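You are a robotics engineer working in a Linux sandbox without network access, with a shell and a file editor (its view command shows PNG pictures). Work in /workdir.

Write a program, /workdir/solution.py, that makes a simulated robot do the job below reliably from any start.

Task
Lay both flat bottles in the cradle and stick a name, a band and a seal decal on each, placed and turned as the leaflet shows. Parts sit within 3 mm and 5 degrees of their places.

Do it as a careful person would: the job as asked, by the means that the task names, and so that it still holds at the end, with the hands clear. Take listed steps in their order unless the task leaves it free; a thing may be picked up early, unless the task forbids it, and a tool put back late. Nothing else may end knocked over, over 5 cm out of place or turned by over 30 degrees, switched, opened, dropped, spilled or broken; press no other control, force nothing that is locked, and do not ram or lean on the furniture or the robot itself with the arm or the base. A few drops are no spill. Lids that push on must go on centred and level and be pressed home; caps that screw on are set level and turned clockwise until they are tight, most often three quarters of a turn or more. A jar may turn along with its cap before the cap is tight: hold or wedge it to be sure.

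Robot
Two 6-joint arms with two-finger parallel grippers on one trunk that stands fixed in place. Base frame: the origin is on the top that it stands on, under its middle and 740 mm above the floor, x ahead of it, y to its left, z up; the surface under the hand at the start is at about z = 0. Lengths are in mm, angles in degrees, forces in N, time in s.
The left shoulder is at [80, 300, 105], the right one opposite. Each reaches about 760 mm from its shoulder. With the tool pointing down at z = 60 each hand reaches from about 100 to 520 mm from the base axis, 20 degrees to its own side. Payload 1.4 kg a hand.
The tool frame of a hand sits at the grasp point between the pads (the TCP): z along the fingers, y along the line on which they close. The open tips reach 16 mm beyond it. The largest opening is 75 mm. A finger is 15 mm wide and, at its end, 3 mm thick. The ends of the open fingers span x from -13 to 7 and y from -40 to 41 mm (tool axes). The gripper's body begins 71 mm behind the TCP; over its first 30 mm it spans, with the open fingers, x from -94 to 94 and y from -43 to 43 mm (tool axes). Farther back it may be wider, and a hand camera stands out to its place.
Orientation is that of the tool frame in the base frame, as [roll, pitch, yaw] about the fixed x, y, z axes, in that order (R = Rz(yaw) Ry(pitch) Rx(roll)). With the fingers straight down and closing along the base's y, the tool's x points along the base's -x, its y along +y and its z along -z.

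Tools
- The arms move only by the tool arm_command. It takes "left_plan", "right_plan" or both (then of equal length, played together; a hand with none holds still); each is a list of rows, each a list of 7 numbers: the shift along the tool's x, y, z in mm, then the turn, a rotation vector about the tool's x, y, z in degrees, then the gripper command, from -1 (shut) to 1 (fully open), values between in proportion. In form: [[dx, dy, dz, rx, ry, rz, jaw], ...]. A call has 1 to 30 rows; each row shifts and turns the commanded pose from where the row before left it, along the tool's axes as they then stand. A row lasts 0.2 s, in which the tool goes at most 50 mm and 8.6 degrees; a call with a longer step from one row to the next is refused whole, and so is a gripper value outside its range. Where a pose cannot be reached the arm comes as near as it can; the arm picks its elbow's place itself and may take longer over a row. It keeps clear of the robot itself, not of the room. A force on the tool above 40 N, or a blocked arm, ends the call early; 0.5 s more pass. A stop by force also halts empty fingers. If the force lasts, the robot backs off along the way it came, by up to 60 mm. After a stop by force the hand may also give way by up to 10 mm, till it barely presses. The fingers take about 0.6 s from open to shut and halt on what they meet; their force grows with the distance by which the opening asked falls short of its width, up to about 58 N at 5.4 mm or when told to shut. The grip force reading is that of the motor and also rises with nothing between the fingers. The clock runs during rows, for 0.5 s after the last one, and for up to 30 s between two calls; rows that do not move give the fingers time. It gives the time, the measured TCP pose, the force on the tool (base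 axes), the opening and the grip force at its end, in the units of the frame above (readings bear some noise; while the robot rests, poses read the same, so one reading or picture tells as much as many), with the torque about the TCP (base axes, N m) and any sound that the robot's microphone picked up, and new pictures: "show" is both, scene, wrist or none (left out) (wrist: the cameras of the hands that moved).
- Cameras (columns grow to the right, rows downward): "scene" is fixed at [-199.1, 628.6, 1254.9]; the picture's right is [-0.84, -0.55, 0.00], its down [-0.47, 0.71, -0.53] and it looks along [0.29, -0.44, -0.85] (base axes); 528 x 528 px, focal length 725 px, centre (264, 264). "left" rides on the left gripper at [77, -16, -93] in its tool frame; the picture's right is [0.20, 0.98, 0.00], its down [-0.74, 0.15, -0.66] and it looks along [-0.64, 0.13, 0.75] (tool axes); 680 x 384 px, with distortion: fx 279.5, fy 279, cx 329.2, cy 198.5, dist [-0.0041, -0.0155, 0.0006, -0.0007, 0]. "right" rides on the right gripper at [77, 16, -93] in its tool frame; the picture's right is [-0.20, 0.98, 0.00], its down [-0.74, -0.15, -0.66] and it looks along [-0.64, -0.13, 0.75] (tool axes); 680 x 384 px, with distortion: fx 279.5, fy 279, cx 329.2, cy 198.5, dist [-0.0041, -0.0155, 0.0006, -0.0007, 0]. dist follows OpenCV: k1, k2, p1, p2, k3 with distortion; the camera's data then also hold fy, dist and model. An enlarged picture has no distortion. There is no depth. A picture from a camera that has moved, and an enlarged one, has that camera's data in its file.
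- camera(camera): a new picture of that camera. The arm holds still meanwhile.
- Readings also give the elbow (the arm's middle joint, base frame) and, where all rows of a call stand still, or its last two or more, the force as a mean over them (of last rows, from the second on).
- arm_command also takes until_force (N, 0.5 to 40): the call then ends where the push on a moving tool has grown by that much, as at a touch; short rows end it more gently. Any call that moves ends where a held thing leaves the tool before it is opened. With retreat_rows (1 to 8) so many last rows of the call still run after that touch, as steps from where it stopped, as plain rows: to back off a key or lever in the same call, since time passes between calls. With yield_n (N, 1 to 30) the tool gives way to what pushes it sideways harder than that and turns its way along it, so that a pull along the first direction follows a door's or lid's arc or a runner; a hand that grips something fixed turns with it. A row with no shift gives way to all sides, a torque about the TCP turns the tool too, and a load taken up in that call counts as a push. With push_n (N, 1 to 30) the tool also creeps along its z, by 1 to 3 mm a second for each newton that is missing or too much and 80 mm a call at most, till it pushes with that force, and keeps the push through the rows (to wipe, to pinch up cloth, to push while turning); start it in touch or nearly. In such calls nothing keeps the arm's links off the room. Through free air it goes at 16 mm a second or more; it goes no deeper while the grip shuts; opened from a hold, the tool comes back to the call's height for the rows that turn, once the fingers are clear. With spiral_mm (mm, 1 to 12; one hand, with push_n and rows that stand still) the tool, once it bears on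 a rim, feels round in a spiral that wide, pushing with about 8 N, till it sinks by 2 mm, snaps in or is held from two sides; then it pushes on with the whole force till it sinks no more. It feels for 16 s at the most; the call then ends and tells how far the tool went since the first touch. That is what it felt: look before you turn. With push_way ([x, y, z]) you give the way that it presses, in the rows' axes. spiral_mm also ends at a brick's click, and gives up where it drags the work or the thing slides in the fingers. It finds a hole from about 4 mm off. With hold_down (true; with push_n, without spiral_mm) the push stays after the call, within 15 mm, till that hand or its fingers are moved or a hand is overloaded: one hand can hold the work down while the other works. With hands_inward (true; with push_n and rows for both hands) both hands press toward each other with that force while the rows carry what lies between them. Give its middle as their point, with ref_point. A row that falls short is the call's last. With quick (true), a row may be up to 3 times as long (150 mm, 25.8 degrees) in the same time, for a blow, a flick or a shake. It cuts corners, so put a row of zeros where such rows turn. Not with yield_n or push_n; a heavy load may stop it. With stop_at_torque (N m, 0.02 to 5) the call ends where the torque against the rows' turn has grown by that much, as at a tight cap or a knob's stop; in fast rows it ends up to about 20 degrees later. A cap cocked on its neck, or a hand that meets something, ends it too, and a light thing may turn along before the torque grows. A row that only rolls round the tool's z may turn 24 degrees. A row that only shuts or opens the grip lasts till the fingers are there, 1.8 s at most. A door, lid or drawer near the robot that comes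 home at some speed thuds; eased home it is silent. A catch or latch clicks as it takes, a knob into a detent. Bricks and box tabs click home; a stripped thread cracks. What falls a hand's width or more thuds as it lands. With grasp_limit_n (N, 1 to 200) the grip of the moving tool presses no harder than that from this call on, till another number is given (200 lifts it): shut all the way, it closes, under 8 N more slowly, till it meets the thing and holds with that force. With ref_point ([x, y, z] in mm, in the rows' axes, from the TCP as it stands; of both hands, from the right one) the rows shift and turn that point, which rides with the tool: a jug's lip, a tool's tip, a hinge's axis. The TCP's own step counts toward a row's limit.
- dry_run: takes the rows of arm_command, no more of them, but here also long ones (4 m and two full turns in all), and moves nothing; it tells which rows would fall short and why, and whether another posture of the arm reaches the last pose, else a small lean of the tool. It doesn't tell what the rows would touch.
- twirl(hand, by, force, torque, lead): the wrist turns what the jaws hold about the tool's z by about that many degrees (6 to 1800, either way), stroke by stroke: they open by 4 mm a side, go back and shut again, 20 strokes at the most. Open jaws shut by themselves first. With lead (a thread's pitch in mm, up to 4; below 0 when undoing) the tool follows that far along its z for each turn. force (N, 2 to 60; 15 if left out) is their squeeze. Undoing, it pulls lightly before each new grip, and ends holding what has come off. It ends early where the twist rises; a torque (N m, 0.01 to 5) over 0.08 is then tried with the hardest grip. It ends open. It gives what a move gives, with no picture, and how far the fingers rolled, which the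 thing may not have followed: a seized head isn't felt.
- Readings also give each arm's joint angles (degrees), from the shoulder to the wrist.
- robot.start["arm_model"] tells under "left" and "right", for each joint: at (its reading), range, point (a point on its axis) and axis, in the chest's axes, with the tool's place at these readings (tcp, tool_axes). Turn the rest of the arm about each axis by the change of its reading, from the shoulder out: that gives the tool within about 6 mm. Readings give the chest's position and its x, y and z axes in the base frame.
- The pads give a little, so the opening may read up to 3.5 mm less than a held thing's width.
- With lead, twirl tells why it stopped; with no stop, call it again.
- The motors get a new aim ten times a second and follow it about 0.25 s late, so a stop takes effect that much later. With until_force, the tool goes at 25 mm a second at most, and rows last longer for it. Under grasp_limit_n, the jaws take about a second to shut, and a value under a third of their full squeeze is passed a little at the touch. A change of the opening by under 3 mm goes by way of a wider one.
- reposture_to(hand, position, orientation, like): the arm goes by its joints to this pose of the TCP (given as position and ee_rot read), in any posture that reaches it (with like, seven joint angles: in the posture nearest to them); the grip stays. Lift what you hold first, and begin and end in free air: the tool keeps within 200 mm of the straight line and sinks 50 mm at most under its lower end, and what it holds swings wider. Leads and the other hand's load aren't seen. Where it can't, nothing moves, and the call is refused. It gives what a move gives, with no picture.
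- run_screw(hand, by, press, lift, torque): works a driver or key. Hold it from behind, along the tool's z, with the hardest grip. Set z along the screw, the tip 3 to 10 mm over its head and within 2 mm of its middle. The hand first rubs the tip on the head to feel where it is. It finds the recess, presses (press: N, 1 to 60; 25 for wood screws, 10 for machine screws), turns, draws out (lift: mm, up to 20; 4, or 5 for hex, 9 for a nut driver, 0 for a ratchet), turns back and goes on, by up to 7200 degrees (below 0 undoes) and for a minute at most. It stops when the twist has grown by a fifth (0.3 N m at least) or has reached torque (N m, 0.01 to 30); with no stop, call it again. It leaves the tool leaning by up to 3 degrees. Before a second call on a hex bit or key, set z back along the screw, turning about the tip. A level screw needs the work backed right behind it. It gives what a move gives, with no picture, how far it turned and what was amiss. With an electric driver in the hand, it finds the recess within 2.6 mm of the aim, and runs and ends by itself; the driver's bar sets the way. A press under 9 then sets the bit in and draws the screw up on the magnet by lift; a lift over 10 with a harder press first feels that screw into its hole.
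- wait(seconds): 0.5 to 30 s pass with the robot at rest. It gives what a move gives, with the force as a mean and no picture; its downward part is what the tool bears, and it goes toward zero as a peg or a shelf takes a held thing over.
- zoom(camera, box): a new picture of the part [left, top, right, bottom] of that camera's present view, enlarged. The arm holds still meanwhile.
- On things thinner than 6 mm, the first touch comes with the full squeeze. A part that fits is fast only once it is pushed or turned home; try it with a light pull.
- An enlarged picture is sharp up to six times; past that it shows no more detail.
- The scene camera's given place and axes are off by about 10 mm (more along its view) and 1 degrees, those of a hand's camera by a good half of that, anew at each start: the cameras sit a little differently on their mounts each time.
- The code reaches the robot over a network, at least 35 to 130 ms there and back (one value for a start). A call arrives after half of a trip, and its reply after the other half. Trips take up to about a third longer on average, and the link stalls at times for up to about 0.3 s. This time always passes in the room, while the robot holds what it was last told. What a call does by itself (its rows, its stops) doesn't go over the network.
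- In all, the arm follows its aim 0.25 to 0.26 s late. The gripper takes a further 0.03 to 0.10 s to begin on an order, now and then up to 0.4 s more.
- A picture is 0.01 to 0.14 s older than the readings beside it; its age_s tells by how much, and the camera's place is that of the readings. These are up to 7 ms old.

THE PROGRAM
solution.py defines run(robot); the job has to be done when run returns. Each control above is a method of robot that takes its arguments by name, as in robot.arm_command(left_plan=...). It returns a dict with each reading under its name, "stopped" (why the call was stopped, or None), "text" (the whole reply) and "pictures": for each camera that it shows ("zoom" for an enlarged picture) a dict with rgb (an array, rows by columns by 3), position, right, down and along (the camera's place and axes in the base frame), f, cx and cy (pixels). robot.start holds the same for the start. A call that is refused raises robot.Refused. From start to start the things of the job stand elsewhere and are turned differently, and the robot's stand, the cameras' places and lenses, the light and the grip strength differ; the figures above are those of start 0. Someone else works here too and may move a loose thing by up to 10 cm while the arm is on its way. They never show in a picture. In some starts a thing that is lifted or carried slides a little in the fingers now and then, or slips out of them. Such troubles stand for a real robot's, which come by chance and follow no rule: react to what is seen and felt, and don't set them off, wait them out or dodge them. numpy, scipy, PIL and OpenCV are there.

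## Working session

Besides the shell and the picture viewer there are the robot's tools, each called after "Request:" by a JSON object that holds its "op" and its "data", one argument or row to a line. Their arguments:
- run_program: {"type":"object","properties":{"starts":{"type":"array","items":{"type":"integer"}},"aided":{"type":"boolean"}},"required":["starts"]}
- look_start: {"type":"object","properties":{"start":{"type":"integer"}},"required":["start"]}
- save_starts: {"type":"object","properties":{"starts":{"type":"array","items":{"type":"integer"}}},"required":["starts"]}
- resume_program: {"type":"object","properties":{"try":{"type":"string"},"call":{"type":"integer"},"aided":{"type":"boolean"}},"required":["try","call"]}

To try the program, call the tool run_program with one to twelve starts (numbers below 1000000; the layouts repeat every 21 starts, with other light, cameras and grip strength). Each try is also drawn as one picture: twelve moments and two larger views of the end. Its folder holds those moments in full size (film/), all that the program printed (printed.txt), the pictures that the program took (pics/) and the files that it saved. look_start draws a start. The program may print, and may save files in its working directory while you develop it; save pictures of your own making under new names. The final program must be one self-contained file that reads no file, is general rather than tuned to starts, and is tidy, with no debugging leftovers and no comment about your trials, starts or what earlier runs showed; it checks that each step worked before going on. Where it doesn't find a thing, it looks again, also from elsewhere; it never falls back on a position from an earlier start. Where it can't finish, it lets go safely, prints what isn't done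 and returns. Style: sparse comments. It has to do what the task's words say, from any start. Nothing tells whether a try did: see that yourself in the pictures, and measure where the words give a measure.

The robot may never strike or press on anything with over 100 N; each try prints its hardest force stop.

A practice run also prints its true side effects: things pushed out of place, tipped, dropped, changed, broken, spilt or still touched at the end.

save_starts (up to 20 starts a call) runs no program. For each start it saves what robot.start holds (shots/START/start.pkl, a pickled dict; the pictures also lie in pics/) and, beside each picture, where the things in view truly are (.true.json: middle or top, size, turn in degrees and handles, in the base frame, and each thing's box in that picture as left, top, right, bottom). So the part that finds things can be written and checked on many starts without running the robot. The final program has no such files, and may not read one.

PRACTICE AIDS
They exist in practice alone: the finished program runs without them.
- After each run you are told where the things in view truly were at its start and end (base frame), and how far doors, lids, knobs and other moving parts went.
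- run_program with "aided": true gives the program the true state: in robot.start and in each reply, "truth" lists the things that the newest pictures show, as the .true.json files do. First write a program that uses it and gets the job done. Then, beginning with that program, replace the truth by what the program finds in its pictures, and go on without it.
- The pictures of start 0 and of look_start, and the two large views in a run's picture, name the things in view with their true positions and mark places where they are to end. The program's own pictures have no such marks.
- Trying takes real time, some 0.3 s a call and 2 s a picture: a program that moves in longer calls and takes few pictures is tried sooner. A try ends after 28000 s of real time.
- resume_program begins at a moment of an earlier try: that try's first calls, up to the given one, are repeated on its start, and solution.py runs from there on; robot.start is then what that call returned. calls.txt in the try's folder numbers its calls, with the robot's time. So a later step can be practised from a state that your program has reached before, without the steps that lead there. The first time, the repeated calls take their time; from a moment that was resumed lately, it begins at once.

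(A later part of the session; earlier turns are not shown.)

```bash
cd /workdir && cat dev/decals.py
```

```text
# ---------------------------------------------------------------- the decals

DABS = {"name": [(0, 0), (14, 0), (26, 0), (-14, 0), (-26, 0)],
        "band": [(0, 0), (10, 0), (18, 0), (-10, 0), (-18, 0)],
        "seal": [(0, 0), (10, 0), (-10, 0), (0, 8), (0, -8)]}


class Labeller(Mover):
    """Peels the decals off their feeders and sticks them on."""

    def __init__(self, robot):
        super().__init__(robot)
        self.prints = {}

    def close_up(self, h, T, kind, margin):
        return self.shoot(h, patch(T, DECALS[kind].length / 2 + margin, DECALS[kind].width / 2 + margin, 0))

    def learn(self, side):
        """Takes the look of a feeder's decals while they are still untouched."""
        key, places, decals = ("feeder", side), [], [(kind, side) for kind in DECALS]
        for _ in range(3):
            h = self.locate(key, away=places).stance.hand
            view = self.shoot(h, patch(self.on_feeder(decals[0]), 40, 68, 0))
            self.update(view, [key])
            for decal in decals:
                look = Print(decal[0], view, inv(self.belief.camera(view)) @ self.on_feeder(decal))
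                note("print", decal, round(look.quality, 1))
                if decal not in self.prints or look.quality > self.prints[decal].quality:
                    self.prints[decal] = look
            if min(self.prints[decal].quality for decal in decals) > 6:
                return
            places.append(view.told[:3, 3])

    def measure(self, view, decal, place, **options):
        found = self.prints[decal].find(view, inv(self.belief.camera(view)) @ place, **options)
        note("measure", view.stance.hand[0], decal, round(found[0], 2), found[1], round(found[2], 1), "true", relative(self, decal), truth(self, decal[0]))
        return found

    def gauge(self, h, decal, **options):
        """Measures a decal against its bottle, both in one enlarged picture."""
        key = ("bottle", decal[1])
        self.belief.loosen(key, (2.0, 0.4, 0.4))
        view = self.shoot(h, self.extent(key))
        self.update(view, [key])
        return self.measure(view, decal, self.on_bottle(decal), **options)

    def find_on_feeder(self, decal):
        side, places = self.slots[decal][0], []
        for reach in (9, 20, 30):
            view = self.locate(("feeder", side), away=places)
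            close = self.close_up(view.stance.hand, self.on_feeder(decal), decal[0], reach + 3)
            score, offset, _ = self.measure(close, decal, self.on_feeder(decal), reach=reach)
            if score > 0.55:
                if np.abs(offset).max() > 1.2:
                    self.slots[decal] = side, self.slots[decal][1] @ flat_pose(*offset)
                return
            places.append(view.told[:3, 3])
        del self.slots[decal]
        raise Trouble("the decal is no longer on its feeder")

    def peel(self, decal, pinch):
        """Scoops up the overhanging flap and pulls the decal off. Gives the fingertips' distance from the fold."""
        h, kind, key, pitch = pinch.hand, decal[0], ("feeder", self.slots[decal][0]), pinch.pick
        gaps, way = scoop_path(kind, pitch, pinch.skew)

        def at(tip):
            return pinch_pose(fold_frame(self.on_feeder(decal), kind), pinch, pitch, *tip, self.gap[h])

        def still_there(reach=3):
            place = self.on_feeder(decal)
            return self.measure(self.close_up(h, place, kind, 12), decal, place, reach=reach)[0]

        self.park(OTHER[h])
        self.grip(h, gaps[0])
        self.travel_to(h, at(way[0] + 22 * ray(pitch) + (0, 10)))
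        for tip in (way[0] + 22 * ray(pitch), way[0]):
            if not self.expect(h, key) and still_there() < 0.5:
                raise Trouble("the feeder isn't where it was")
            self.reach(h, at(tip), 4, 1.2, 4)
        self.update(self.shoot(h))
        self.reach(h, at(way[1]), 2, 1.2)
        for gap in gaps[1:]:
            self.glide(h, [at(tip) for tip in way[2 if gap == gaps[1] else -1:]], 2)
            self.settle(h, at(way[-1]), 1.1, 8, (0.4, 1, 0.5))
            self.spy("ready", decal, h)
            self.grip(h, gap, grasp_limit_n=6)
        self.grip(h, 0, grasp_limit_n=200)
        self.spy("shut", decal, h)
        tip = apply(inv(fold_frame(self.on_feeder(decal), kind)) @ self.tool(h), TIP)[[0, 2]]
        stand, rest = float(tip @ ray(pitch)), DECALS[kind].length - DECALS[kind].flap
        note("stand", tip, stand)
        arc = [tip + ((1, 0) + ray(pitch * t)) * (0.4 * rest, rest) for t in (0.25, 0.5, 0.75, 1)]
        self.glide(h, [at(tip) for tip in arc + [arc[-1] + (0, 15)]], 3)
        self.spy("peeled", decal, h)
        if np.linalg.norm(tip_error(self.tool(h), at(arc[-1] + (0, 15)))[:3]) > 9:
            self.glide(h, [at(arc[1])], 3)
            self.grip(h, gaps[0])
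            raise Trouble("the decal doesn't come off")
        if still_there(14) > 0.5:
            raise Trouble("the decal stayed on the feeder")
        out = inv(at((0, 0)))[:3, :3] @ self.on_feeder(decal)[:3, :3] @ rot("y", pitch)[:, 0]
        self.holding[h] = decal, np.array([(*(TIP + out * s), 13) for s in np.arange(8, DECALS[kind].length - 12, 12)])
        return stand

    def lay(self, decal, pinch, stand):
        """Draws the decal down from its far end, lifting it again until it lies right, and lets go of it."""
        h, kind, pitch, aim, trail = pinch.hand, decal[0], pinch.lay, np.eye(4), np.zeros(6)
        arc, rise, eyes = fold_path(kind, pitch, stand), fold_path(kind, pitch, stand, -1), [h]

        def at(tip):
            return pinch_pose(fold_frame(self.on_bottle(decal) @ aim, kind), pinch, pitch, *tip, 0)

        def post_lookout(away=()):
            poses = [at(tip) for tip in (arc[0], arc[-1] + (0, 22), (-DECALS[kind].flap - 6, 25))]
            cost, eye, q = self.lookout(decal, h, poses, away)
            note("lookout", cost)
            if cost < 130 + 80 * len(away):
                self.travel(eye, q, False)
                self.update(self.shoot(eye))
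                eyes[:] = eye, h

        def observe():
            for attempt in range(3):
                for eye in eyes:
                    found = self.gauge(eye, decal, held=True, reach=9 + 4 * attempt)
                    if found[0] > (0.6, 0.5, 0.4)[attempt]:
                        return found[1:]
                post_lookout([(self.tool(eyes[0]) @ self.belief.mount(eyes[0]))[:3, 3]])
            raise Trouble("the decal can't be seen on the bottle")

        self.travel_to(h, at(arc[-1] + (0, 22)))
        post_lookout()
        for z in (10, 3):
            self.update(self.shoot(h))
            self.reach(h, at(arc[-1] + (0, z)), 4, 1.5, 3)
        self.glide(h, [at(tip) for tip in arc[:1:-1]], 2.5)
        for attempt in range(10):
            self.update(self.shoot(h))
            self.settle(h, at(arc[2]), 0.7, 6)
            self.glide(h, [at(arc[1]), at(arc[0] - (0, 0.5))], 2)
            for _ in range(3):
                if self.bear(h, 5) > 3 or tip_error(self.tool(h), at(arc[0]))[2] > 6:
                    break
            self.ease(h)
            offset, height = observe()
            if math.hypot(*offset[:2]) < 1 + 0.1 * attempt and abs(offset[2]) < 2 + 0.15 * attempt or attempt == 9:
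                break
            now = inv(self.on_bottle(decal)) @ self.tool(h) @ inv(at(arc[0])) @ self.on_bottle(decal) @ aim
            note("now", untwist(now), "aim", untwist(aim))
            lift = [shifted(self.tool(h), *(at(tip) - at(arc[0]))[:3, 3]) for tip in (*rise[1:], rise[-1] + (0, 5))]
            now = flat_pose(*now[:2, 3], yaw_of(now), np.clip(now[2, 3] + 0.5, -4, 2))
            trail = (trail + untwist(inv(aim) @ now) * (1, 1, 0, 0, 0, 1)) / 2
            aim = inv(flat_pose(*offset)) @ now @ twist(-trail)
            self.glide(h, lift + [at(tip) for tip in (arc[-1] + (0, 4), *arc[:1:-1])], 3)
        snapshot(self, "letgo", decal, pinch, offset, height)
        self.finish(decal, pinch, flat_pose(*offset), height)

    def finish(self, decal, pinch, offset, height):
        """Lets go while the free hand holds the decal down, since the glue on the lower finger can drag it away."""
        h, free, spot = pinch.hand, OTHER[pinch.hand], (0.9 * DECALS[decal[0]].flap, 0)
        R = self.choose_pin(h, self.on_bottle(decal) @ offset, spot, DECALS[decal[0]].flap)
        if R is None:
            return self.let_go(decal, pinch, self.on_bottle(decal) @ offset, height)
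        self.grip(free, 0)
        self.travel_to(free, standoff(dab_pose(self.on_bottle(decal) @ offset, R, spot)), False)
        self.update(self.shoot(free))
        down = dab_pose(self.on_bottle(decal) @ offset, R, spot)
        self.reach(free, shifted(down, z=7), 4, 1.2, 4)
        self.dab(free, down, 10)
        self.spy("pinned", decal, h)
        self.let_go(decal, pinch, self.on_bottle(decal) @ offset, height)
        self.ease(free)
        self.glide(free, [shifted(self.tool(free), z=7), standoff(down)], 5)

    def cramp(self, h, T):
        """How near the command for pressing at a pose comes to the mast, which the robot would refuse."""
        balls = arm_balls(h, bearing(h, self.belief.joints(h, T), 12), hand_balls(h, 0))
        return 2 * max(0, 30 - ball_gaps(balls[2:], MAST).min())

    def choose_pin(self, h, place, spot, flap):
        """How to turn the free hand so that it can press a spot of the decal that hand h holds and then leaves."""
        free, mine, options = OTHER[h], hand_balls(OTHER[h], 0), []
        ends = self.tool(h), shifted(self.tool(h), *place[:3, :3] @ (-flap, 0, 25))
        holder = np.concatenate([placed(T, hand_balls(h, 13)) for T in ends])
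        for lean, toward, roll in itertools.product(range(0, 50, 12), range(0, 360, 30), range(0, 360, 30)):
            R = rot("z", toward) @ rot("y", lean) @ rot("z", roll - toward) @ rot("y", 180)
            poses = dab_pose(place, R, spot, 2), standoff(dab_pose(place, R, spot))
            gaps = np.min([ball_gaps(placed(T, mine), holder) for T in poses], 0)
            near = min(gaps[:-N_TIP].min(), gaps.min() + 7)
            room = joint_room(inverse(free, poses[0]))
            if near > 8 and room > 3 and (lean or not toward):
                strain = self.strain(free, [(T, 0) for T in poses], other=self.body(h) - (0, 0, 0, 12))
                if strain is not None:
                    strain += 2 * self.cramp(free, poses[0])
                    options.append((0.4 * lean + 0.5 * strain + max(20 - near, 0) + max(15 - room, 0), len(options), R,
                                    (lean, toward, roll, near, room, strain)))
        note("pin", len(options), options and min(options)[::3])
        return min(options)[2] if options else None

    def let_go(self, decal, pinch, place, height):
        """Lowers the flap on the finger that its glue clings to, and draws that finger off level with the bottle."""
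        h, flap, frame, along = pinch.hand, DECALS[decal[0]].flap, fold_frame(place, decal[0]), ray(pinch.lay)
        T, low = self.tool(h), skim_height(pinch.lay, pinch.skew)
        tip = apply(inv(frame) @ T, TIP)[[0, 2]]
        depth = np.clip(flap - (tip - (0, np.clip(height, 0, 3))) @ along, 3, flap - 2)
        flattest = math.degrees(math.asin(min((low + depth * along[1]) / flap, 1)))
        wide = np.clip(depth * math.tan(math.radians(min(pinch.lay - flattest, 65))) + 4, 9, 13)
        start = tip + along[::-1] * (-wide / 2, wide / 2)
        way = [(flap + 1) * ray(angle) - depth * along for angle in np.linspace(pinch.lay - 20, flattest, 3)]
        way = np.minimum.accumulate([start] + [np.maximum(p, (-99, low)) for p in way + [(-flap - 4, low)]])[1:]
        note("let go", tip, round(depth, 1), round(flattest), round(wide), start, way.round(1).tolist())

        def at(lower):
            x, z = lower - start
            return shifted(T, *frame[:3, :3] @ (x, 0, z))

        self.spy("down", decal, h)
        self.grip(h, wide)
        self.holding.pop(h, None)
        self.spy("open", decal, h)
        if not self.glide(h, [at(p) for p in way], 1):
            self.glide(h, [at(way[-1])], 1)
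        self.spy("off", decal, h)
        self.glide(h, [at(way[-1] + (-2, 4)), at(way[-1] + (-2, 25))], 3)

    def choose_dab(self, decal):
        options = []
        for h, yaw, lean, tip in itertools.product(SIDE, range(0, 360, 90), (0, -12, 12, -24, 24, -36, 36), (0, -15, 15)):
            R = rot("z", yaw_of(self.on_bottle(decal)) + yaw) @ rot("x", lean) @ rot("y", 180 + tip)
            cost = 0.6 * abs(lean) + abs(tip) + 15 * (yaw % 180 == 0) + 10 * (np.abs(self.q(h) - PARK).max() < 5)
            if not options or cost < min(options)[0]:
                spots = DABS[decal[0]]
                steps = [(dab_pose(self.on_bottle(decal), R, spot, z), 0) for spot in spots[2::2] for z in (2, 25)]
                strain = self.strain(h, steps)
                if strain is not None:
                    options.append((cost + strain + max(self.cramp(h, T) for T, _ in steps), len(options), h, R))
        if not options:
            raise Trouble("no hand can press the decal on")
        return min(options)[2:]

    def dab(self, h, down, newtons):
        """Comes down from above to a pose, deeper if need be, and stays there pressing."""
        for depth in (0.5, 2.5, 4.5):
            rise = max(0, down[2, 3] + 7 - self.tool(h)[2, 3])
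            self.glide(h, [shifted(self.tool(h), z=rise), shifted(down, z=7), shifted(down, z=-depth)], 3)
            if self.bear(h, newtons) > 0.58 * newtons:
                return True
            self.ease(h)
        return False

    def press(self, decal):
        h, R = self.choose_dab(decal)
        note("dab", h, R[:, 2], R[:, 1])
        self.park(OTHER[h])
        self.grip(h, 0)
        self.travel_to(h, dab_pose(self.on_bottle(decal), R, (0, 0), 25))
        self.update(self.shoot(h))
        for spot in DABS[decal[0]]:
            if not self.dab(h, dab_pose(self.on_bottle(decal), R, spot), 12):
                raise Trouble("the decal couldn't be pressed on")
            self.ease(h)
        self.glide(h, [shifted(self.tool(h), z=30)], 5)

    def inspect(self, decal):
        """The decal's distance from its place and its turn, or None if it isn't seen there."""
        places = []
        for _ in range(3):
            view = self.locate(("bottle", decal[1]), away=places)
            score, (x, y, turn), _ = self.gauge(view.stance.hand, decal)
            if score > 0.6:
                return math.hypot(x, y), abs(turn)
            places.append(view.told[:3, 3])
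        return None

    def fetch(self, decal, failed):
        """Picks a decal up, if possible in a way that hasn't failed yet. Gives also where it lay."""
        self.find_on_feeder(decal)
        lays = [(least + 25 * failed.count(pinch[:3]), extra + 25 * failed.count(pinch[:3]), pinch)
                for least, extra, pinch in self.ways_to_lay(decal)]
        cost, pinch = self.choose_pinch(decal, sorted(lays))
        if pinch is None:
            self.present(self.slots[decal][0])
            raise Trouble("no hand can carry it there")
        note(decal, cost, pinch)
        failed.append(pinch[:3])
        stand, source = self.peel(decal, pinch), self.on_feeder(decal)
        del self.slots[decal]
        return pinch, stand, source

    def give_up(self, decal, pinch, stand, source):
        """Lays a decal back where it came from."""
        arc, frame = fold_path(decal[0], pinch.pick, stand, 0), fold_frame(source, decal[0])
        way = [pinch_pose(frame, pinch, pinch.pick, *tip, 0) for tip in (arc[-1] + (0, 22), *arc[::-1])]
        try:
            self.travel_to(pinch.hand, way[0])
            self.glide(pinch.hand, way, 3)
            self.let_go(decal, pinch._replace(lay=pinch.pick), source, 0)
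        finally:
            self.holding.clear()

    def stick(self, decal):
        failed, pinch, reason = [], None, "it isn't to be seen on the bottle"
        self.load(decal[1], 1.2)
        for _ in range(8):
            try:
                if decal in self.slots:
                    pinch, stand, source = self.fetch(decal, failed)
                if self.holding:
                    self.lay(decal, pinch, stand)
                if not self.inspect(decal):
                    break
                return self.press(decal)
            except Trouble as trouble:
                note("TROUBLE", decal, trouble)
                reason = trouble
                self.free_hands()
                if pinch:
                    pinch = pinch._replace(lay=min(pinch.lay + 5, 90))
        if self.holding:
            self.give_up(decal, pinch, stand, source)
        raise Trouble(reason)

    def spy(self, *a):
        pass


# ---------------------------------------------------------------- the job

def attempt(job, what, step, *arguments):
    try:
        return step(*arguments)
    except (Trouble, job.robot.Refused) as trouble:
        print("Trouble with %s: %s" % (what, trouble))
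        job.free_hands()


def work(job):
    """Does the job; gives what a last look finds undone."""
    job.survey()
    for side in SIDE:
        job.learn(side)
    loaded = [side for side in SIDE if attempt(job, "the %s bottle" % side, job.load, side)]
    checkpoint(job, "bottles")
    for side in loaded:
        attempt(job, "the %s feeder" % side, job.present, side)
    checkpoint(job, "feeders")
    for decal in itertools.product(DECALS, loaded):
        attempt(job, "the %s %s" % decal[::-1], job.stick, decal)
        checkpoint(job, "".join(decal))
    undone = ["the %s feeder isn't back in its place" % key[1] for key in list(job.homes)
              if not attempt(job, "the %s feeder" % key[1], job.put_back, key)]
    for side in SIDE:
        if side not in loaded or not attempt(job, "the %s bottle" % side, job.load, side, 1.1):
            undone.append("the %s bottle isn't seated in the cradle" % side)
        for kind in DECALS:
            error = attempt(job, "the %s %s" % (side, kind), job.inspect, (kind, side))
            if not error or error[0] > 3 or error[1] > 5:
                undone.append("the %s %s isn't in its place" % (side, kind))
    return undone


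def finish_job(job):
    try:
        undone = work(job)
    except (Trouble, job.robot.Refused) as trouble:
        undone = ["no bottle is laid or labelled, since %s" % trouble]
    for h in SIDE:
        attempt(job, "the %s arm" % h, job.park, h)
    print("Not done: %s." % "; ".join(undone) if undone else "Both bottles lie in the cradle with their three decals.")
```

```bash
cd /workdir && cat dev/devtools.py tmp/common.py tmp/whole.py tmp/l.sh tmp/ed.py tmp/q1.py tmp/g.py tmp/rp.sh
```

```text
_log = []
_ctr = [None]


def note(*a):
    if __name__ == "builtins" or globals().get("OFFLINE"):
        return print(*a)
    with open("log.txt", "a") as f:
        print(_ctr[0].n if _ctr[0] else "", *a, file=f)
    if str(a[0]).startswith("TROUBLE"):
        print(_ctr[0].n if _ctr[0] else "", *a)


def overlay(E, v, reach=3):
    B = E.belief
    im = v.rgb[..., ::-1].copy()
    for s, p, n, uv in B.contours(v, [s for k in E.things(v.stance.hand) for s in E.solids(k)], B.x):
        off, st = find_edges(colour_map(v, s.colour), uv, n, reach, s.least)
        for u, o, t in zip(uv, off, st):
            cv2.circle(im, tuple((u * 16).round().astype(int)), 14, (0, 255, 0) if t > 0 and abs(o) < 1.1 else (0, 255, 255) if t > 0 else (255, 0, 255), -1, cv2.LINE_AA, 4)
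    return im


def keep(name, rgb):
    import os
    os.makedirs("ov", exist_ok=True)
    cv2.imwrite("ov/%03d%s.jpg" % (_ctr[0].n if _ctr[0] else 0, name), np.clip(rgb, 0, 255).astype(np.uint8)[..., ::-1] if rgb.ndim == 3 else np.clip(rgb, 0, 255).astype(np.uint8))


def _update(self, view, keys=None, _f=Eyes.update):
    out = _f(self, view, keys)
    if _ctr[0]:
        keep("", overlay(self, view)[..., ::-1])
    return out


Eyes.update = _update


def dump(name, obj):
    import pickle

    class P(pickle.Pickler):
        def persistent_id(self, o):
            return o.__name__ if isinstance(o, type) and o in (Belief, View, Stance, globals().get("Pinch"), globals().get("Grasp"), globals().get("Print"), globals().get("Hold"), globals().get("Push")) else None
    with open(name + ".pkl", "wb") as f:
        P(f).dump(obj)


def undump(path):
    import pickle

    class U(pickle.Unpickler):
        def persistent_load(self, n):
            return globals()[n]
    return U(open(path, "rb")).load()


class Counter:
    def __init__(self, robot, n=0):
        self._r, self.n, self.truth = robot, n, {}
        _ctr[0] = self

    def __getattr__(self, k):
        a = getattr(self._r, k)
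        if k in ("start", "Refused"):
            return a

        def f(**kw):
            self.n += 1
            with open("args.txt", "a") as out:
                print(repr((self.n, k, kw)), file=out)
            r = a(**kw)
            self.truth = r.get("truth") or self.truth
            return r
        return f


def checkpoint(job, name):
    job.reply = job.robot.wait(seconds=0.5)
    d = {k: v for k, v in job.__dict__.items() if k not in ("robot", "reply")}
    dump(name, (job.robot.n, d))
    note("CHECKPOINT", name, job.robot.n, "t", job.reply["t"])


def snapshot(job, name, *extra):
    if NOSNAP:
        return
    d = {k: v for k, v in job.__dict__.items() if k not in ("robot", "reply")}
    dump("%s_%d" % (name, job.robot.n), (job.robot.n, dict(d, extra=extra)))


def restore(cls, robot, path):
    n, d = undump(path)
    job = cls.__new__(cls)
    job.__dict__.update(d)
    job.robot, job.reply = Counter(robot, n), robot.start
    return job


def truth(job, word):
    return [(t["name"][:10], t["centre"], t["yaw"], t["tilt"]) for t in job.robot.truth if word in t["name"] and "carton" not in t["name"]]


def relative(job, decal):
    """True offset of a decal from its place on the bottle, in the decal's axes."""
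    T = job.robot.truth
    b = [t for t in T if "bottle" in t["name"]]
    d = [t for t in T if decal[0] in t["name"] and "carton" not in t["name"]]
    if not b or not d:
        return None
    P = job.on_bottle(decal)[:2, 3]
    b, d = (min(l, key=lambda t: np.linalg.norm(t["centre"][:2] - P)) for l in (b, d))
    D = inv(flat_pose(*b["centre"][:2], b["yaw"] + 90) @ flat_pose(DECALS[decal[0]].along, 0, DECALS[decal[0]].turn)) @ flat_pose(*d["centre"][:2], d["yaw"] + 90 * (decal[0] == "name"))
    return (D[:2, 3].round(1).tolist(), round(yaw_of(D)), d["centre"][2], d["tilt"]) if np.linalg.norm(D[:2, 3]) < 40 else None


np.set_printoptions(precision=2, suppress=True, linewidth=170)
NOSNAP=[]
class Dev(Labeller):
    def spy(self,tag,decal,h):
        v=self.shoot(h,apply(self.tool(h),[TIP+(i,j,k) for i in (-30,30) for j in (-25,25) for k in (-15,30)]))
        t=[x for x in truth(self,decal[0])]; p=self.tool(h)[:3,3]; t=min(t,key=lambda x:np.linalg.norm(np.array(x[1])-p)) if t else None
        keep('spy_'+tag,v.rgb); note('spy',tag,t and (np.array(t[1]).astype(int).tolist(),t[2],t[3]),'gap',self.opening(h),'tip',apply(self.tool(h),TIP).round(1),'F',self.reply[h+'_ft_force'])
def resume(robot,path):
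    J=restore(Dev,robot,path)
    for h in SIDE:
        if h not in J.holding: J.cmd[h]=J.q(h); J.resync(h)
    return J
def release(J,decal,P,press,gap=6):
    h,kind=P.hand,decal[0]; F=fold_frame(J.on_bottle(decal),kind)
    if press: J.bear(h,press); J.spy('pressed',decal,h)
    J.grip(h,gap); J.spy('open',decal,h); del J.holding[h]
    T=J.tool(h); z=apply(inv(F)@T,TIP)[2]
    T=shifted(T,*(F[:3,:3]@(-DECALS[kind].flap-4,0,max(0,6-z))))
    J.glide(h,[T],2); J.spy('off',decal,h)
    J.glide(h,[shifted(T,z=25)],5); J.update(J.shoot(h)); J.spy('end',decal,h); J.measure(h,decal,J.on_bottle(decal))
def attach(robot,path):
    J=restore(Dev,robot,path)
    for h in SIDE: J.cmd[h]=J.q(h); J.gap[h]=J.opening(h) if J.opening(h)>1 else 0
    J.adrift=set(); return J
def tr(J,decal,h):
    r=J.robot.zoom(camera=h,box=[250,150,420,246]); t=truth(J,decal[0]); p=J.tool(h)[:3,3]
    t=min(t,key=lambda x:np.linalg.norm(np.array(x[1])-p)) if t else None
    return t and (np.array(t[1]).astype(int).tolist(),t[2],t[3])
def creep(J,decal,h,d,n,tag=''):
    F=fold_frame(J.on_bottle(decal),decal[0])
    for k in range(n):
        T=shifted(forward(h,J.cmd[h]),*(F[:3,:3]@np.array(d,float))); q=inverse(h,T); J.send(h,[(q+J.cmd[h])/2,q,q,q])
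        lag=F[:3,:3].T@tip_error(forward(h,J.q(h)),forward(h,J.cmd[h]))[:3]
        note('creep',tag,'tip',apply(inv(F)@J.tool(h),TIP).round(1),'lag',lag.round(1),(J.cmd[h]-J.q(h)).round(1),'F',(F[:3,:3].T@J.reply[h+'_ft_force']).round(1),tr(J,decal,h))

def side_view(J,h,point,dirs,dist=120,margin=20):
    eye=OTHER[h]; mount=J.belief.mount(eye); rng=np.random.default_rng(2); opts=[]
    space=J.space(eye,other=J.body(h)+(0,0,0,22)); mask=finger_mask(J.lens[eye],mount,J.gap[eye],4)
    for _ in range(9000):
        d0=np.array(dirs[rng.integers(len(dirs))],float); d0/=np.linalg.norm(d0)
        d=d0+rng.normal(0,0.25,3); d/=np.linalg.norm(d); far=rng.uniform(0.9,1.8)
        x=np.cross(-d,(0,0,1)); x/=np.linalg.norm(x); D=np.c_[x,np.cross(-d,x),-d]
        R=D@rot('z',rng.uniform(0,360))@rot('x',rng.uniform(-28,10))@rot('y',rng.uniform(-35,35))
        C=pose(R,point+d*far*dist); q=inverse(eye,C@inv(mount))
        if joint_room(q)>4:
            uv=J.lens[eye].pixel(apply(inv(C),point+np.array([(i,j,k) for i in (-20,20) for j in (-10,10) for k in (0,20)])))
            if (J.lens[eye].inside(uv,10)&(sample(mask,uv)<0.5)).all(): opts.append((math.degrees(math.acos(d@d0))+20*far,C))
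    for c,C in sorted(opts,key=lambda o:o[0]):
        q=J.belief.joints(eye,C@inv(mount))
        if joint_room(q)>3 and space.clearance(q)>margin:
            note('side view',c,C[:3,3]-point); J.travel(eye,q,False); J.update(J.shoot(eye)); return
    note('no side view')
def side(J,tag,decal,h,a=34):
    v=J.shoot(OTHER[h],patch(J.on_bottle(decal)@pose(None,(-6,0,0)),a,12,6)); keep('side_'+tag,v.rgb)
    t=truth(J,decal[0]); p=J.tool(h)[:3,3]; t=min(t,key=lambda x:np.linalg.norm(np.array(x[1])-p)) if t else None
    F=fold_frame(J.on_bottle(decal),decal[0]); f=J.prints[decal].find(v,inv(J.belief.camera(v))@J.on_bottle(decal),held=True,reach=12)
    note('side',tag,t and (np.array(t[1]).astype(int).tolist(),t[2],t[3]),'gap',J.opening(h),'tip',apply(inv(F)@J.tool(h),TIP).round(1),'seen',round(f[0],2),f[1],round(f[2],1))
def step(J,decal,h,d,n,tag='',pic=True):
    F=fold_frame(J.on_bottle(decal),decal[0])
    for k in range(n):
        T=shifted(forward(h,J.cmd[h]),*(F[:3,:3]@np.array(d,float))); q=inverse(h,T); J.send(h,[(q+J.cmd[h])/2,q,q,q])
        if pic: side(J,'%s%d'%(tag,k),decal,h); note('      F',(F[:3,:3].T@J.reply[h+'_ft_force']).round(1))
def variant():
    n=int(open('/workdir/tmp/variant').read()); open('/workdir/tmp/variant','w').write(str(n+1)); note('VARIANT',n); return n
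def run(robot):
    J=Labeller(Counter(robot))
    finish_job(J)
    r=J.robot.camera(camera='scene')
    print('calls',J.robot.n,[(k[0]+s[0],*(relative(J,(k,s)) or (0,0))[:2]) for k in DECALS for s in SIDE] if J.robot.truth else '')
d=$(ls -d runs/$1* | tail -1); awk -v a=${2:-0} -v b=${3:-99999} '$1>=a && $1<=b' $d/log.txt | grep -v "${4:- fit\|settle\|print\|bear\|lead\|detect}" | sed "s/\[('.*//; s/np.float64//g; s/('\([a-z]*\)', '\(.\)[a-z]*')/\1-\2/g; s/  */ /g" | cut -c1-160
def edit(path,*pairs):
    s=open(path).read()
    for a,b in zip(pairs[::2],pairs[1::2]):
        assert s.count(a)==1,(path,a,s.count(a))
        s=s.replace(a,b)
    open(path,'w').write(s)
def between(path,a,b,new):
    s=open(path).read(); i=s.index(a); j=s.index(b,i) if b else len(s)
    open(path,'w').write(s[:i]+new+s[j:])
import sys; sys.path.insert(0,'/workdir')
import solution as S; S.OFFLINE=1
from solution import *
def offline(path,run=None):
    n,d=S.undump(path); J=Labeller.__new__(Labeller); J.__dict__.update(d)
    J.q=lambda h:J.cmd[h]; J.opening=lambda h:J.gap[h]
    return J
if __name__=='__main__':
    J=offline('runs/087_start42/sealright.pkl'); key=('feeder','right'); home=J.homes[key]; start=J.belief.thing(key)
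    print(home[:2,3],yaw_of(home),start[:2,3],yaw_of(start))
    print('start',J.choose_hold(key,[start],50),'home',J.choose_hold(key,[home],50))
    pl=stages(start,home); print([round(J.floor_gap(key,T),1) for T in pl])
    print(J.choose_hold(key,[start,between(start,home,.5),home],50))
    for k in J.things(): print(k,J.belief.x[J.belief.at[k]])
import sys,cv2,numpy as np,glob
# g.py cols scale files...
n=int(sys.argv[1]); sc=float(sys.argv[2]); fs=sys.argv[3:]
ims=[cv2.resize(cv2.imread(f),None,fx=sc,fy=sc,interpolation=cv2.INTER_AREA if sc<1 else cv2.INTER_CUBIC) for f in fs]
h=max(i.shape[0] for i in ims); w=max(i.shape[1] for i in ims); P=[]
for f,i in zip(fs,ims):
    c=np.zeros((h,w,3),np.uint8); c[:i.shape[0],:i.shape[1]]=i
    cv2.putText(c,f.split('/')[-1][:-4],(3,14),0,0.5,(0,255,255),1); P.append(c)
while len(P)%n: P.append(np.zeros((h,w,3),np.uint8))
cv2.imwrite('/workdir/tmp/a.png',np.vstack([np.hstack(P[k:k+n]) for k in range(0,len(P),n)]))
# run pkl from to hand decal chunk
cd /workdir; sed "s/RUN/$1/g; s/PKL/$2/; s/FROM/$3/g; s/TO /$4 /; s/HAND/$5/; s/DECAL/$6/; s/CHUNK/${7:-30}/g" tmp/replay.py > tmp/exp0.py; sh go.sh
```

```bash
cd /workdir && cat runs/101_start72/printed.txt | cut -c1-220 | head -60; sh tmp/l.sh 101_start72 0 345 ' fit\|settle\|print\|bear\|lead\|detect\|try' | head -120
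```

```text
Trouble with the left feeder: no hand can get at the feeder
204 TROUBLE ('name', 'left') no hand can get at the feeder
209 TROUBLE ('name', 'left') no hand can get at the feeder
214 TROUBLE ('name', 'left') no hand can get at the feeder
219 TROUBLE ('name', 'left') no hand can get at the feeder
224 TROUBLE ('name', 'left') no hand can get at the feeder
229 TROUBLE ('name', 'left') no hand can get at the feeder
234 TROUBLE ('name', 'left') no hand can get at the feeder
239 TROUBLE ('name', 'left') no hand can get at the feeder
Trouble with the left name: no hand can get at the feeder
342 TROUBLE ('band', 'left') the decal is no longer on its feeder
Trouble with the left band: the decal is no longer on its feeder
513 TROUBLE ('seal', 'left') the decal doesn't come off
533 TROUBLE ('seal', 'left') the decal is no longer on its feeder
Trouble with the left seal: the decal is no longer on its feeder
Trouble with the right seal: it isn't to be seen on the bottle
Not done: the left name isn't in its place; the left band isn't in its place; the left seal isn't in its place; the right seal isn't in its place.
calls 723 [('nl', 0, 0), ('nr', [1.0, 0.0], -3), ('bl', 0, 0), ('br', [0.0, -1.0], 1), ('sl', 0, 0), ('sr', 0, 0)]
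14 fingers left 44 46 [-2.54 6.44 -6.1 -0.38 -0.16 0.1 ]
23 fingers right 49 52 [ 3.78 -3.65 9.4 0.16 0.28 0.41]
23 leaflet 0.9 ((429.0), (-18.0), 3)
32 fingers right 49 52 [ 5.04 -1.73 9.43 1.05 -0.25 0.51]
32 fingers left 44 46 [-3.33 7.03 -6.3 -0.29 0.12 0.17]
45 seat error left [ 79.82 291.53 -26. 1.91]
45 grasp (2.25, Grasp(hand='left', flip=0, lean=9, along=-10))
58 held [ 0.02 0.05 -0.21 -0.05 -0.26 -0.21]
61 held [ 0.07 0.02 0.22 -0.01 -0.48 -0.26]
66 held [ 0.11 -0.01 0.33 0.01 -0.59 -0.28]
73 held [ 0.14 -0.04 0.35 0.03 -0.62 -0.28]
80 held [ 0.15 -0.05 0.33 0.03 -0.58 -0.26]
88 seat error left [0.44 0.47 0. 0.01]
91 seat error right [ 149.16 -312.29 -26. -2.15]
91 grasp ((21.557655791506626), Grasp(hand='right', flip=0, lean=9, along=8))
105 held [-1.32 0.02 0.73 0. 0.62 -0.3 ]
108 held [-1.45 0.1 1.06 0.07 0.5 -0.19]
113 held [-1.54 0.13 1.17 0.11 0.44 -0.15]
119 held [-1.54 0.14 1.2 0.15 0.41 -0.12]
126 held [-1.48 0.13 1.2 0.17 0.33 -0.09]
137 seat error right [ 0.63 0.19 0. -0.13]
138 CHECKPOINT bottles 138 t 203.9
140 effort left inf [144.81 181.67 0.4 ]
140 nudge left [ 39.5 -50. ] -9.075868372759018 -16.185007924367348 [130.02 175.64] -12.416526151245622
156 conveyed [106.58 181.82 -11.72] 
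162 slid Push(hand='left', spot=0) [28.76 8.97] [125.11 202.62 -8.57] 
162 effort left inf [125.11 202.62 -8.57]
165 effort right 82.21511971088486 [ 307.03 -299.55 -14.73]
165 better place 39.62587204140104 Hold(hand='right', end=-1, tilt=55) (array([ 330. , -224.55]), -36.0)
190 conveyed [ 320.72 -214.02 -35.16] 
196 slid Hold(hand='right', end=-1, tilt=55) [87.6 20.28] [ 319.39 -212.83 -35.02] 
196 effort right 35.70019104071717 [ 319.39 -212.83 -35.02]
196 better place 5.700191040717172 None False
197 CHECKPOINT feeders 197 t 330.9
199 seat error left [0.75 0.13 0. 0.02]
202 measure r name-l 0.95 [-0.05 0.09 -0.08] 1.0 true None 
204 effort left inf [125.13 202.84 -8.62]
204 TROUBLE name-l no hand can get at the feeder
207 measure r name-l 0.95 [-0.12 -0.07 0.01] 1.0 true None 
209 effort left inf [125.17 202.91 -8.64]
209 TROUBLE name-l no hand can get at the feeder
212 measure r name-l 0.94 [-0.08 -0.05 0.02] 1.0 true None 
214 effort left inf [125.18 202.98 -8.65]
214 TROUBLE name-l no hand can get at the feeder
217 measure r name-l 0.95 [-0.06 0.02 -0.02] 1.0 true None 
219 effort left inf [125.18 203.04 -8.66]
219 TROUBLE name-l no hand can get at the feeder
222 measure r name-l 0.94 [-0.04 0.21 0.05] 1.0 true None 
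224 effort left inf [125.18 203.1 -8.67]
224 TROUBLE name-l no hand can get at the feeder
227 measure r name-l 0.91 [-0.1 -0.07 0.1 ] 1.0 true None 
229 effort left inf [125.19 203.15 -8.67]
229 TROUBLE name-l no hand can get at the feeder
232 measure r name-l 0.94 [-0.11 -0.09 0.08] 1.0 true None 
234 effort left inf [125.18 203.13 -8.65]
234 TROUBLE name-l no hand can get at the feeder
237 measure r name-l 0.95 [ 0. -0.08 0.01] 1.0 true None 
239 effort left inf [125.2 203.11 -8.65]
239 TROUBLE name-l no hand can get at the feeder
240 CHECKPOINT nameleft 240 t 388.3
242 seat error right [ 0.67 0.52 0. -0.14]
245 measure r name-r 0.94 [-0.02 -0.1 -0. ] 1.0 true None 
245 name-r 14.709643988730894 Pinch(hand='right', flip=1, skew=0, pick=50, lay=60)
259 stand [-7.19 9.85] 12.166447918601099
261 measure r name-r 0.17 [0. 0. 0.] 0.0 true None 
263 lookout 60.69068363059493
279 measure l name-r 0.88 [ 1.31 -2.49 0.99] -0.3 true ([7.0, -2.0], 1, 69.0, 1) 
279 now [ 1.98 0.17 -0.41 -0.01 -0.23 -0.06] aim [0. 0. 0. 0. 0. 0.]
288 measure l name-r 0.87 [ 0.09 -0.93 -1.41] -0.3 true ([6.0, -1.0], -2, 69.0, 0) 
288 pin 15 ((12.820515356325807), (12, 30, 30, (18.928812655166695), 16.676220588219564, (13.898656022985001)))
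299 let go [-5.12 8.56] 10.0 30 10 [-9.37 6.11] [[-11.1, 4.8], [-12.2, 3.4], [-13.2, 1.8], [-24.0, 1.3]]
308 measure r name-r 0.94 [ 0.66 -0.05 -2.5 ] 1.0 true ([1.0, 0.0], -2, 60.0, 0) 
308 dab right [-0. 0. -1.] [-1. -0.04 0. ]
329 CHECKPOINT nameright 329 t 547.0
331 seat error left [ 1.03 -0.08 0. -0.04]
334 measure r band-l 0.22 [0. 0. 0.] 0.0 true None 
339 measure r band-l 0.21 [0. 0. 0.] 0.0 true None 
342 measure r band-l 0.31 [-18.63 -23.63 16.74] 1.0 true None 
342 TROUBLE band-l the decal is no longer on its feeder
345 measure r band-l 0.18 [0. 0. 0.] 0.0 true None 
```

```bash
cd /workdir && ls runs/101_start72 runs/101_start72/film | head -60; sh tmp/l.sh 101_start72 138 165 'print' | cut -c1-170; ls runs/101_start72/ov | awk '$1+0>=138 && $1+0<=165'; cat dev/layouts.py | head -30
```

```text
runs/101_start72:
args.txt
bandleft.pkl
bandright.pkl
bottles.pkl
calls.txt
feeders.pkl
film
film.png
letgo_288.pkl
letgo_438.pkl
letgo_617.pkl
log.txt
nameleft.pkl
nameright.pkl
ov
pics
printed.txt
sealleft.pkl
sealright.pkl
solution.py

runs/101_start72/film:
00_0s.png
01_46s.png
02_97s.png
03_141s.png
04_203s.png
05_304s.png
06_382s.png
07_534s.png
08_741s.png
09_918s.png
10_1072s.png
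11_1146s.png
138 CHECKPOINT bottles 138 t 203.9
140 fit {('cradle',): [14, 38], feeder-l: [234, 275]} 0.8
140 effort left inf [144.81 181.67 0.4 ]
140 nudge left [ 39.5 -50. ] -9.075868372759018 -16.185007924367348 [130.02 175.64] -12.416526151245622
145 fit {('cradle',): [71, 97], feeder-l: [139, 160], bottle-l: [41, 58]} 5.7
146 try [ 1. 0.4 0.2 0.1 0. -0.1]
146 settle 0 [ 1. 0.4 0.2 0.1 0. -0.1]
147 fit {('cradle',): [73, 99], feeder-l: [154, 180], bottle-l: [45, 60]} 2.0
148 try [-0.2 -0.1 0.2 0.1 0. 0.1]
148 settle 0 [-0.2 -0.1 0.2 0.1 0. 0.1]
148 lead [-30.5 -13.7 -0.2 0.1 0. -6.3] [ 0.3 0.7 0.3 -0.5 -0.5 0.5] [0.6, -0.3, 0.4]
149 lead [-25.3 1.8 9. 1.5 3. -2.9] [ 0.9 -0.5 1.1 3.1 -1.3 0.5] [5.0, -1.1, 0.4]
150 lead [-30.7 1.8 6.6 2. 4.3 -6. ] [ 0.8 -0.3 1.7 7. -2.9 0.3] [7.3, -1.8, 0.4]
151 lead [-6.7 12.4 0.8 2.8 1.4 -1.6] [ 1. 0.2 2.1 9.5 -1.4 -0.7] [8.1, -3.8, -0.2]
152 lead [-1.5 12.4 -0.8 2.7 0.5 -0.6] [ 0.4 0.5 2.5 11.2 0.3 -1.3] [5.7, -7.3, -0.4]
153 lead [-1. 11.6 -0.6 2.5 0.5 -0.4] [-0.1 0.8 2.9 12.9 1.7 -1.8] [5.6, -10.8, -0.1]
154 lead [-1.1 10.6 -0.8 2.4 0.3 -0.6] [-0.4 1.1 3.2 14.4 3.3 -2.2] [5.6, -12.0, 1.4]
156 conveyed [106.58 181.82 -11.72] 
159 fit {('cradle',): [29, 64], bottle-l: [24, 24], bottle-r: [4, 4]} 1.1
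159 detect feeder-l [126. 201. -10.] 0.0 163 220 [125.93 202.47 -8.62]
162 fit {('cradle',): [67, 94], feeder-l: [194, 276], feeder-r: [87, 103], bottle-l: [26, 44], bottle-r: [25, 26]} 6.9
162 slid Push(hand='left', spot=0) [28.76 8.97] [125.11 202.62 -8.57] 
162 effort left inf [125.11 202.62 -8.57]
165 fit {('cradle',): [35, 46], feeder-r: [236, 252]} 2.4
165 effort right 82.21511971088486 [ 307.03 -299.55 -14.73]
165 better place 39.62587204140104 Hold(hand='right', end=-1, tilt=55) (array([ 330. , -224.55]), -36.0)
140.jpg
145.jpg
147.jpg
159.jpg
162.jpg
165.jpg
import json
import functools
@functools.cache
def layout(s):
    T={}
    for c in ['scene','left','right']:
        for t in json.load(open(f'/workdir/shots/{s}/pics/000_{c}.true.json'))['things']:
            T[(t['name'],tuple(t['centre']))]=t
    L={'y0':{2:-60}.get(s)}
    for (n,c),t in T.items():
        if n=='decal squeegee': L['y0']=c[1]
    for (n,c),t in T.items():
        h='left' if c[1]>L['y0'] else 'right'
        if n=='decal feeder': L['feeder',h]=(c[0],c[1],t['yaw']+90)
        if n=='flat red bottle': L['bottle',h]=(c[0],c[1],t['yaw']+90)
        if n=='leaflet': L['leaflet']=(c[0],c[1],t['yaw']+90)
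        for k in ('name','band','seal'):
            if n.endswith(k+' decal'): L[k,h]=c[:2]
    return L
```

```bash
cd /workdir && python tmp/g.py 2 1 runs/101_start72/ov/{140,145,147,159,162}.jpg runs/101_start72/film/05_304s.png
```

```text
(no output)
```

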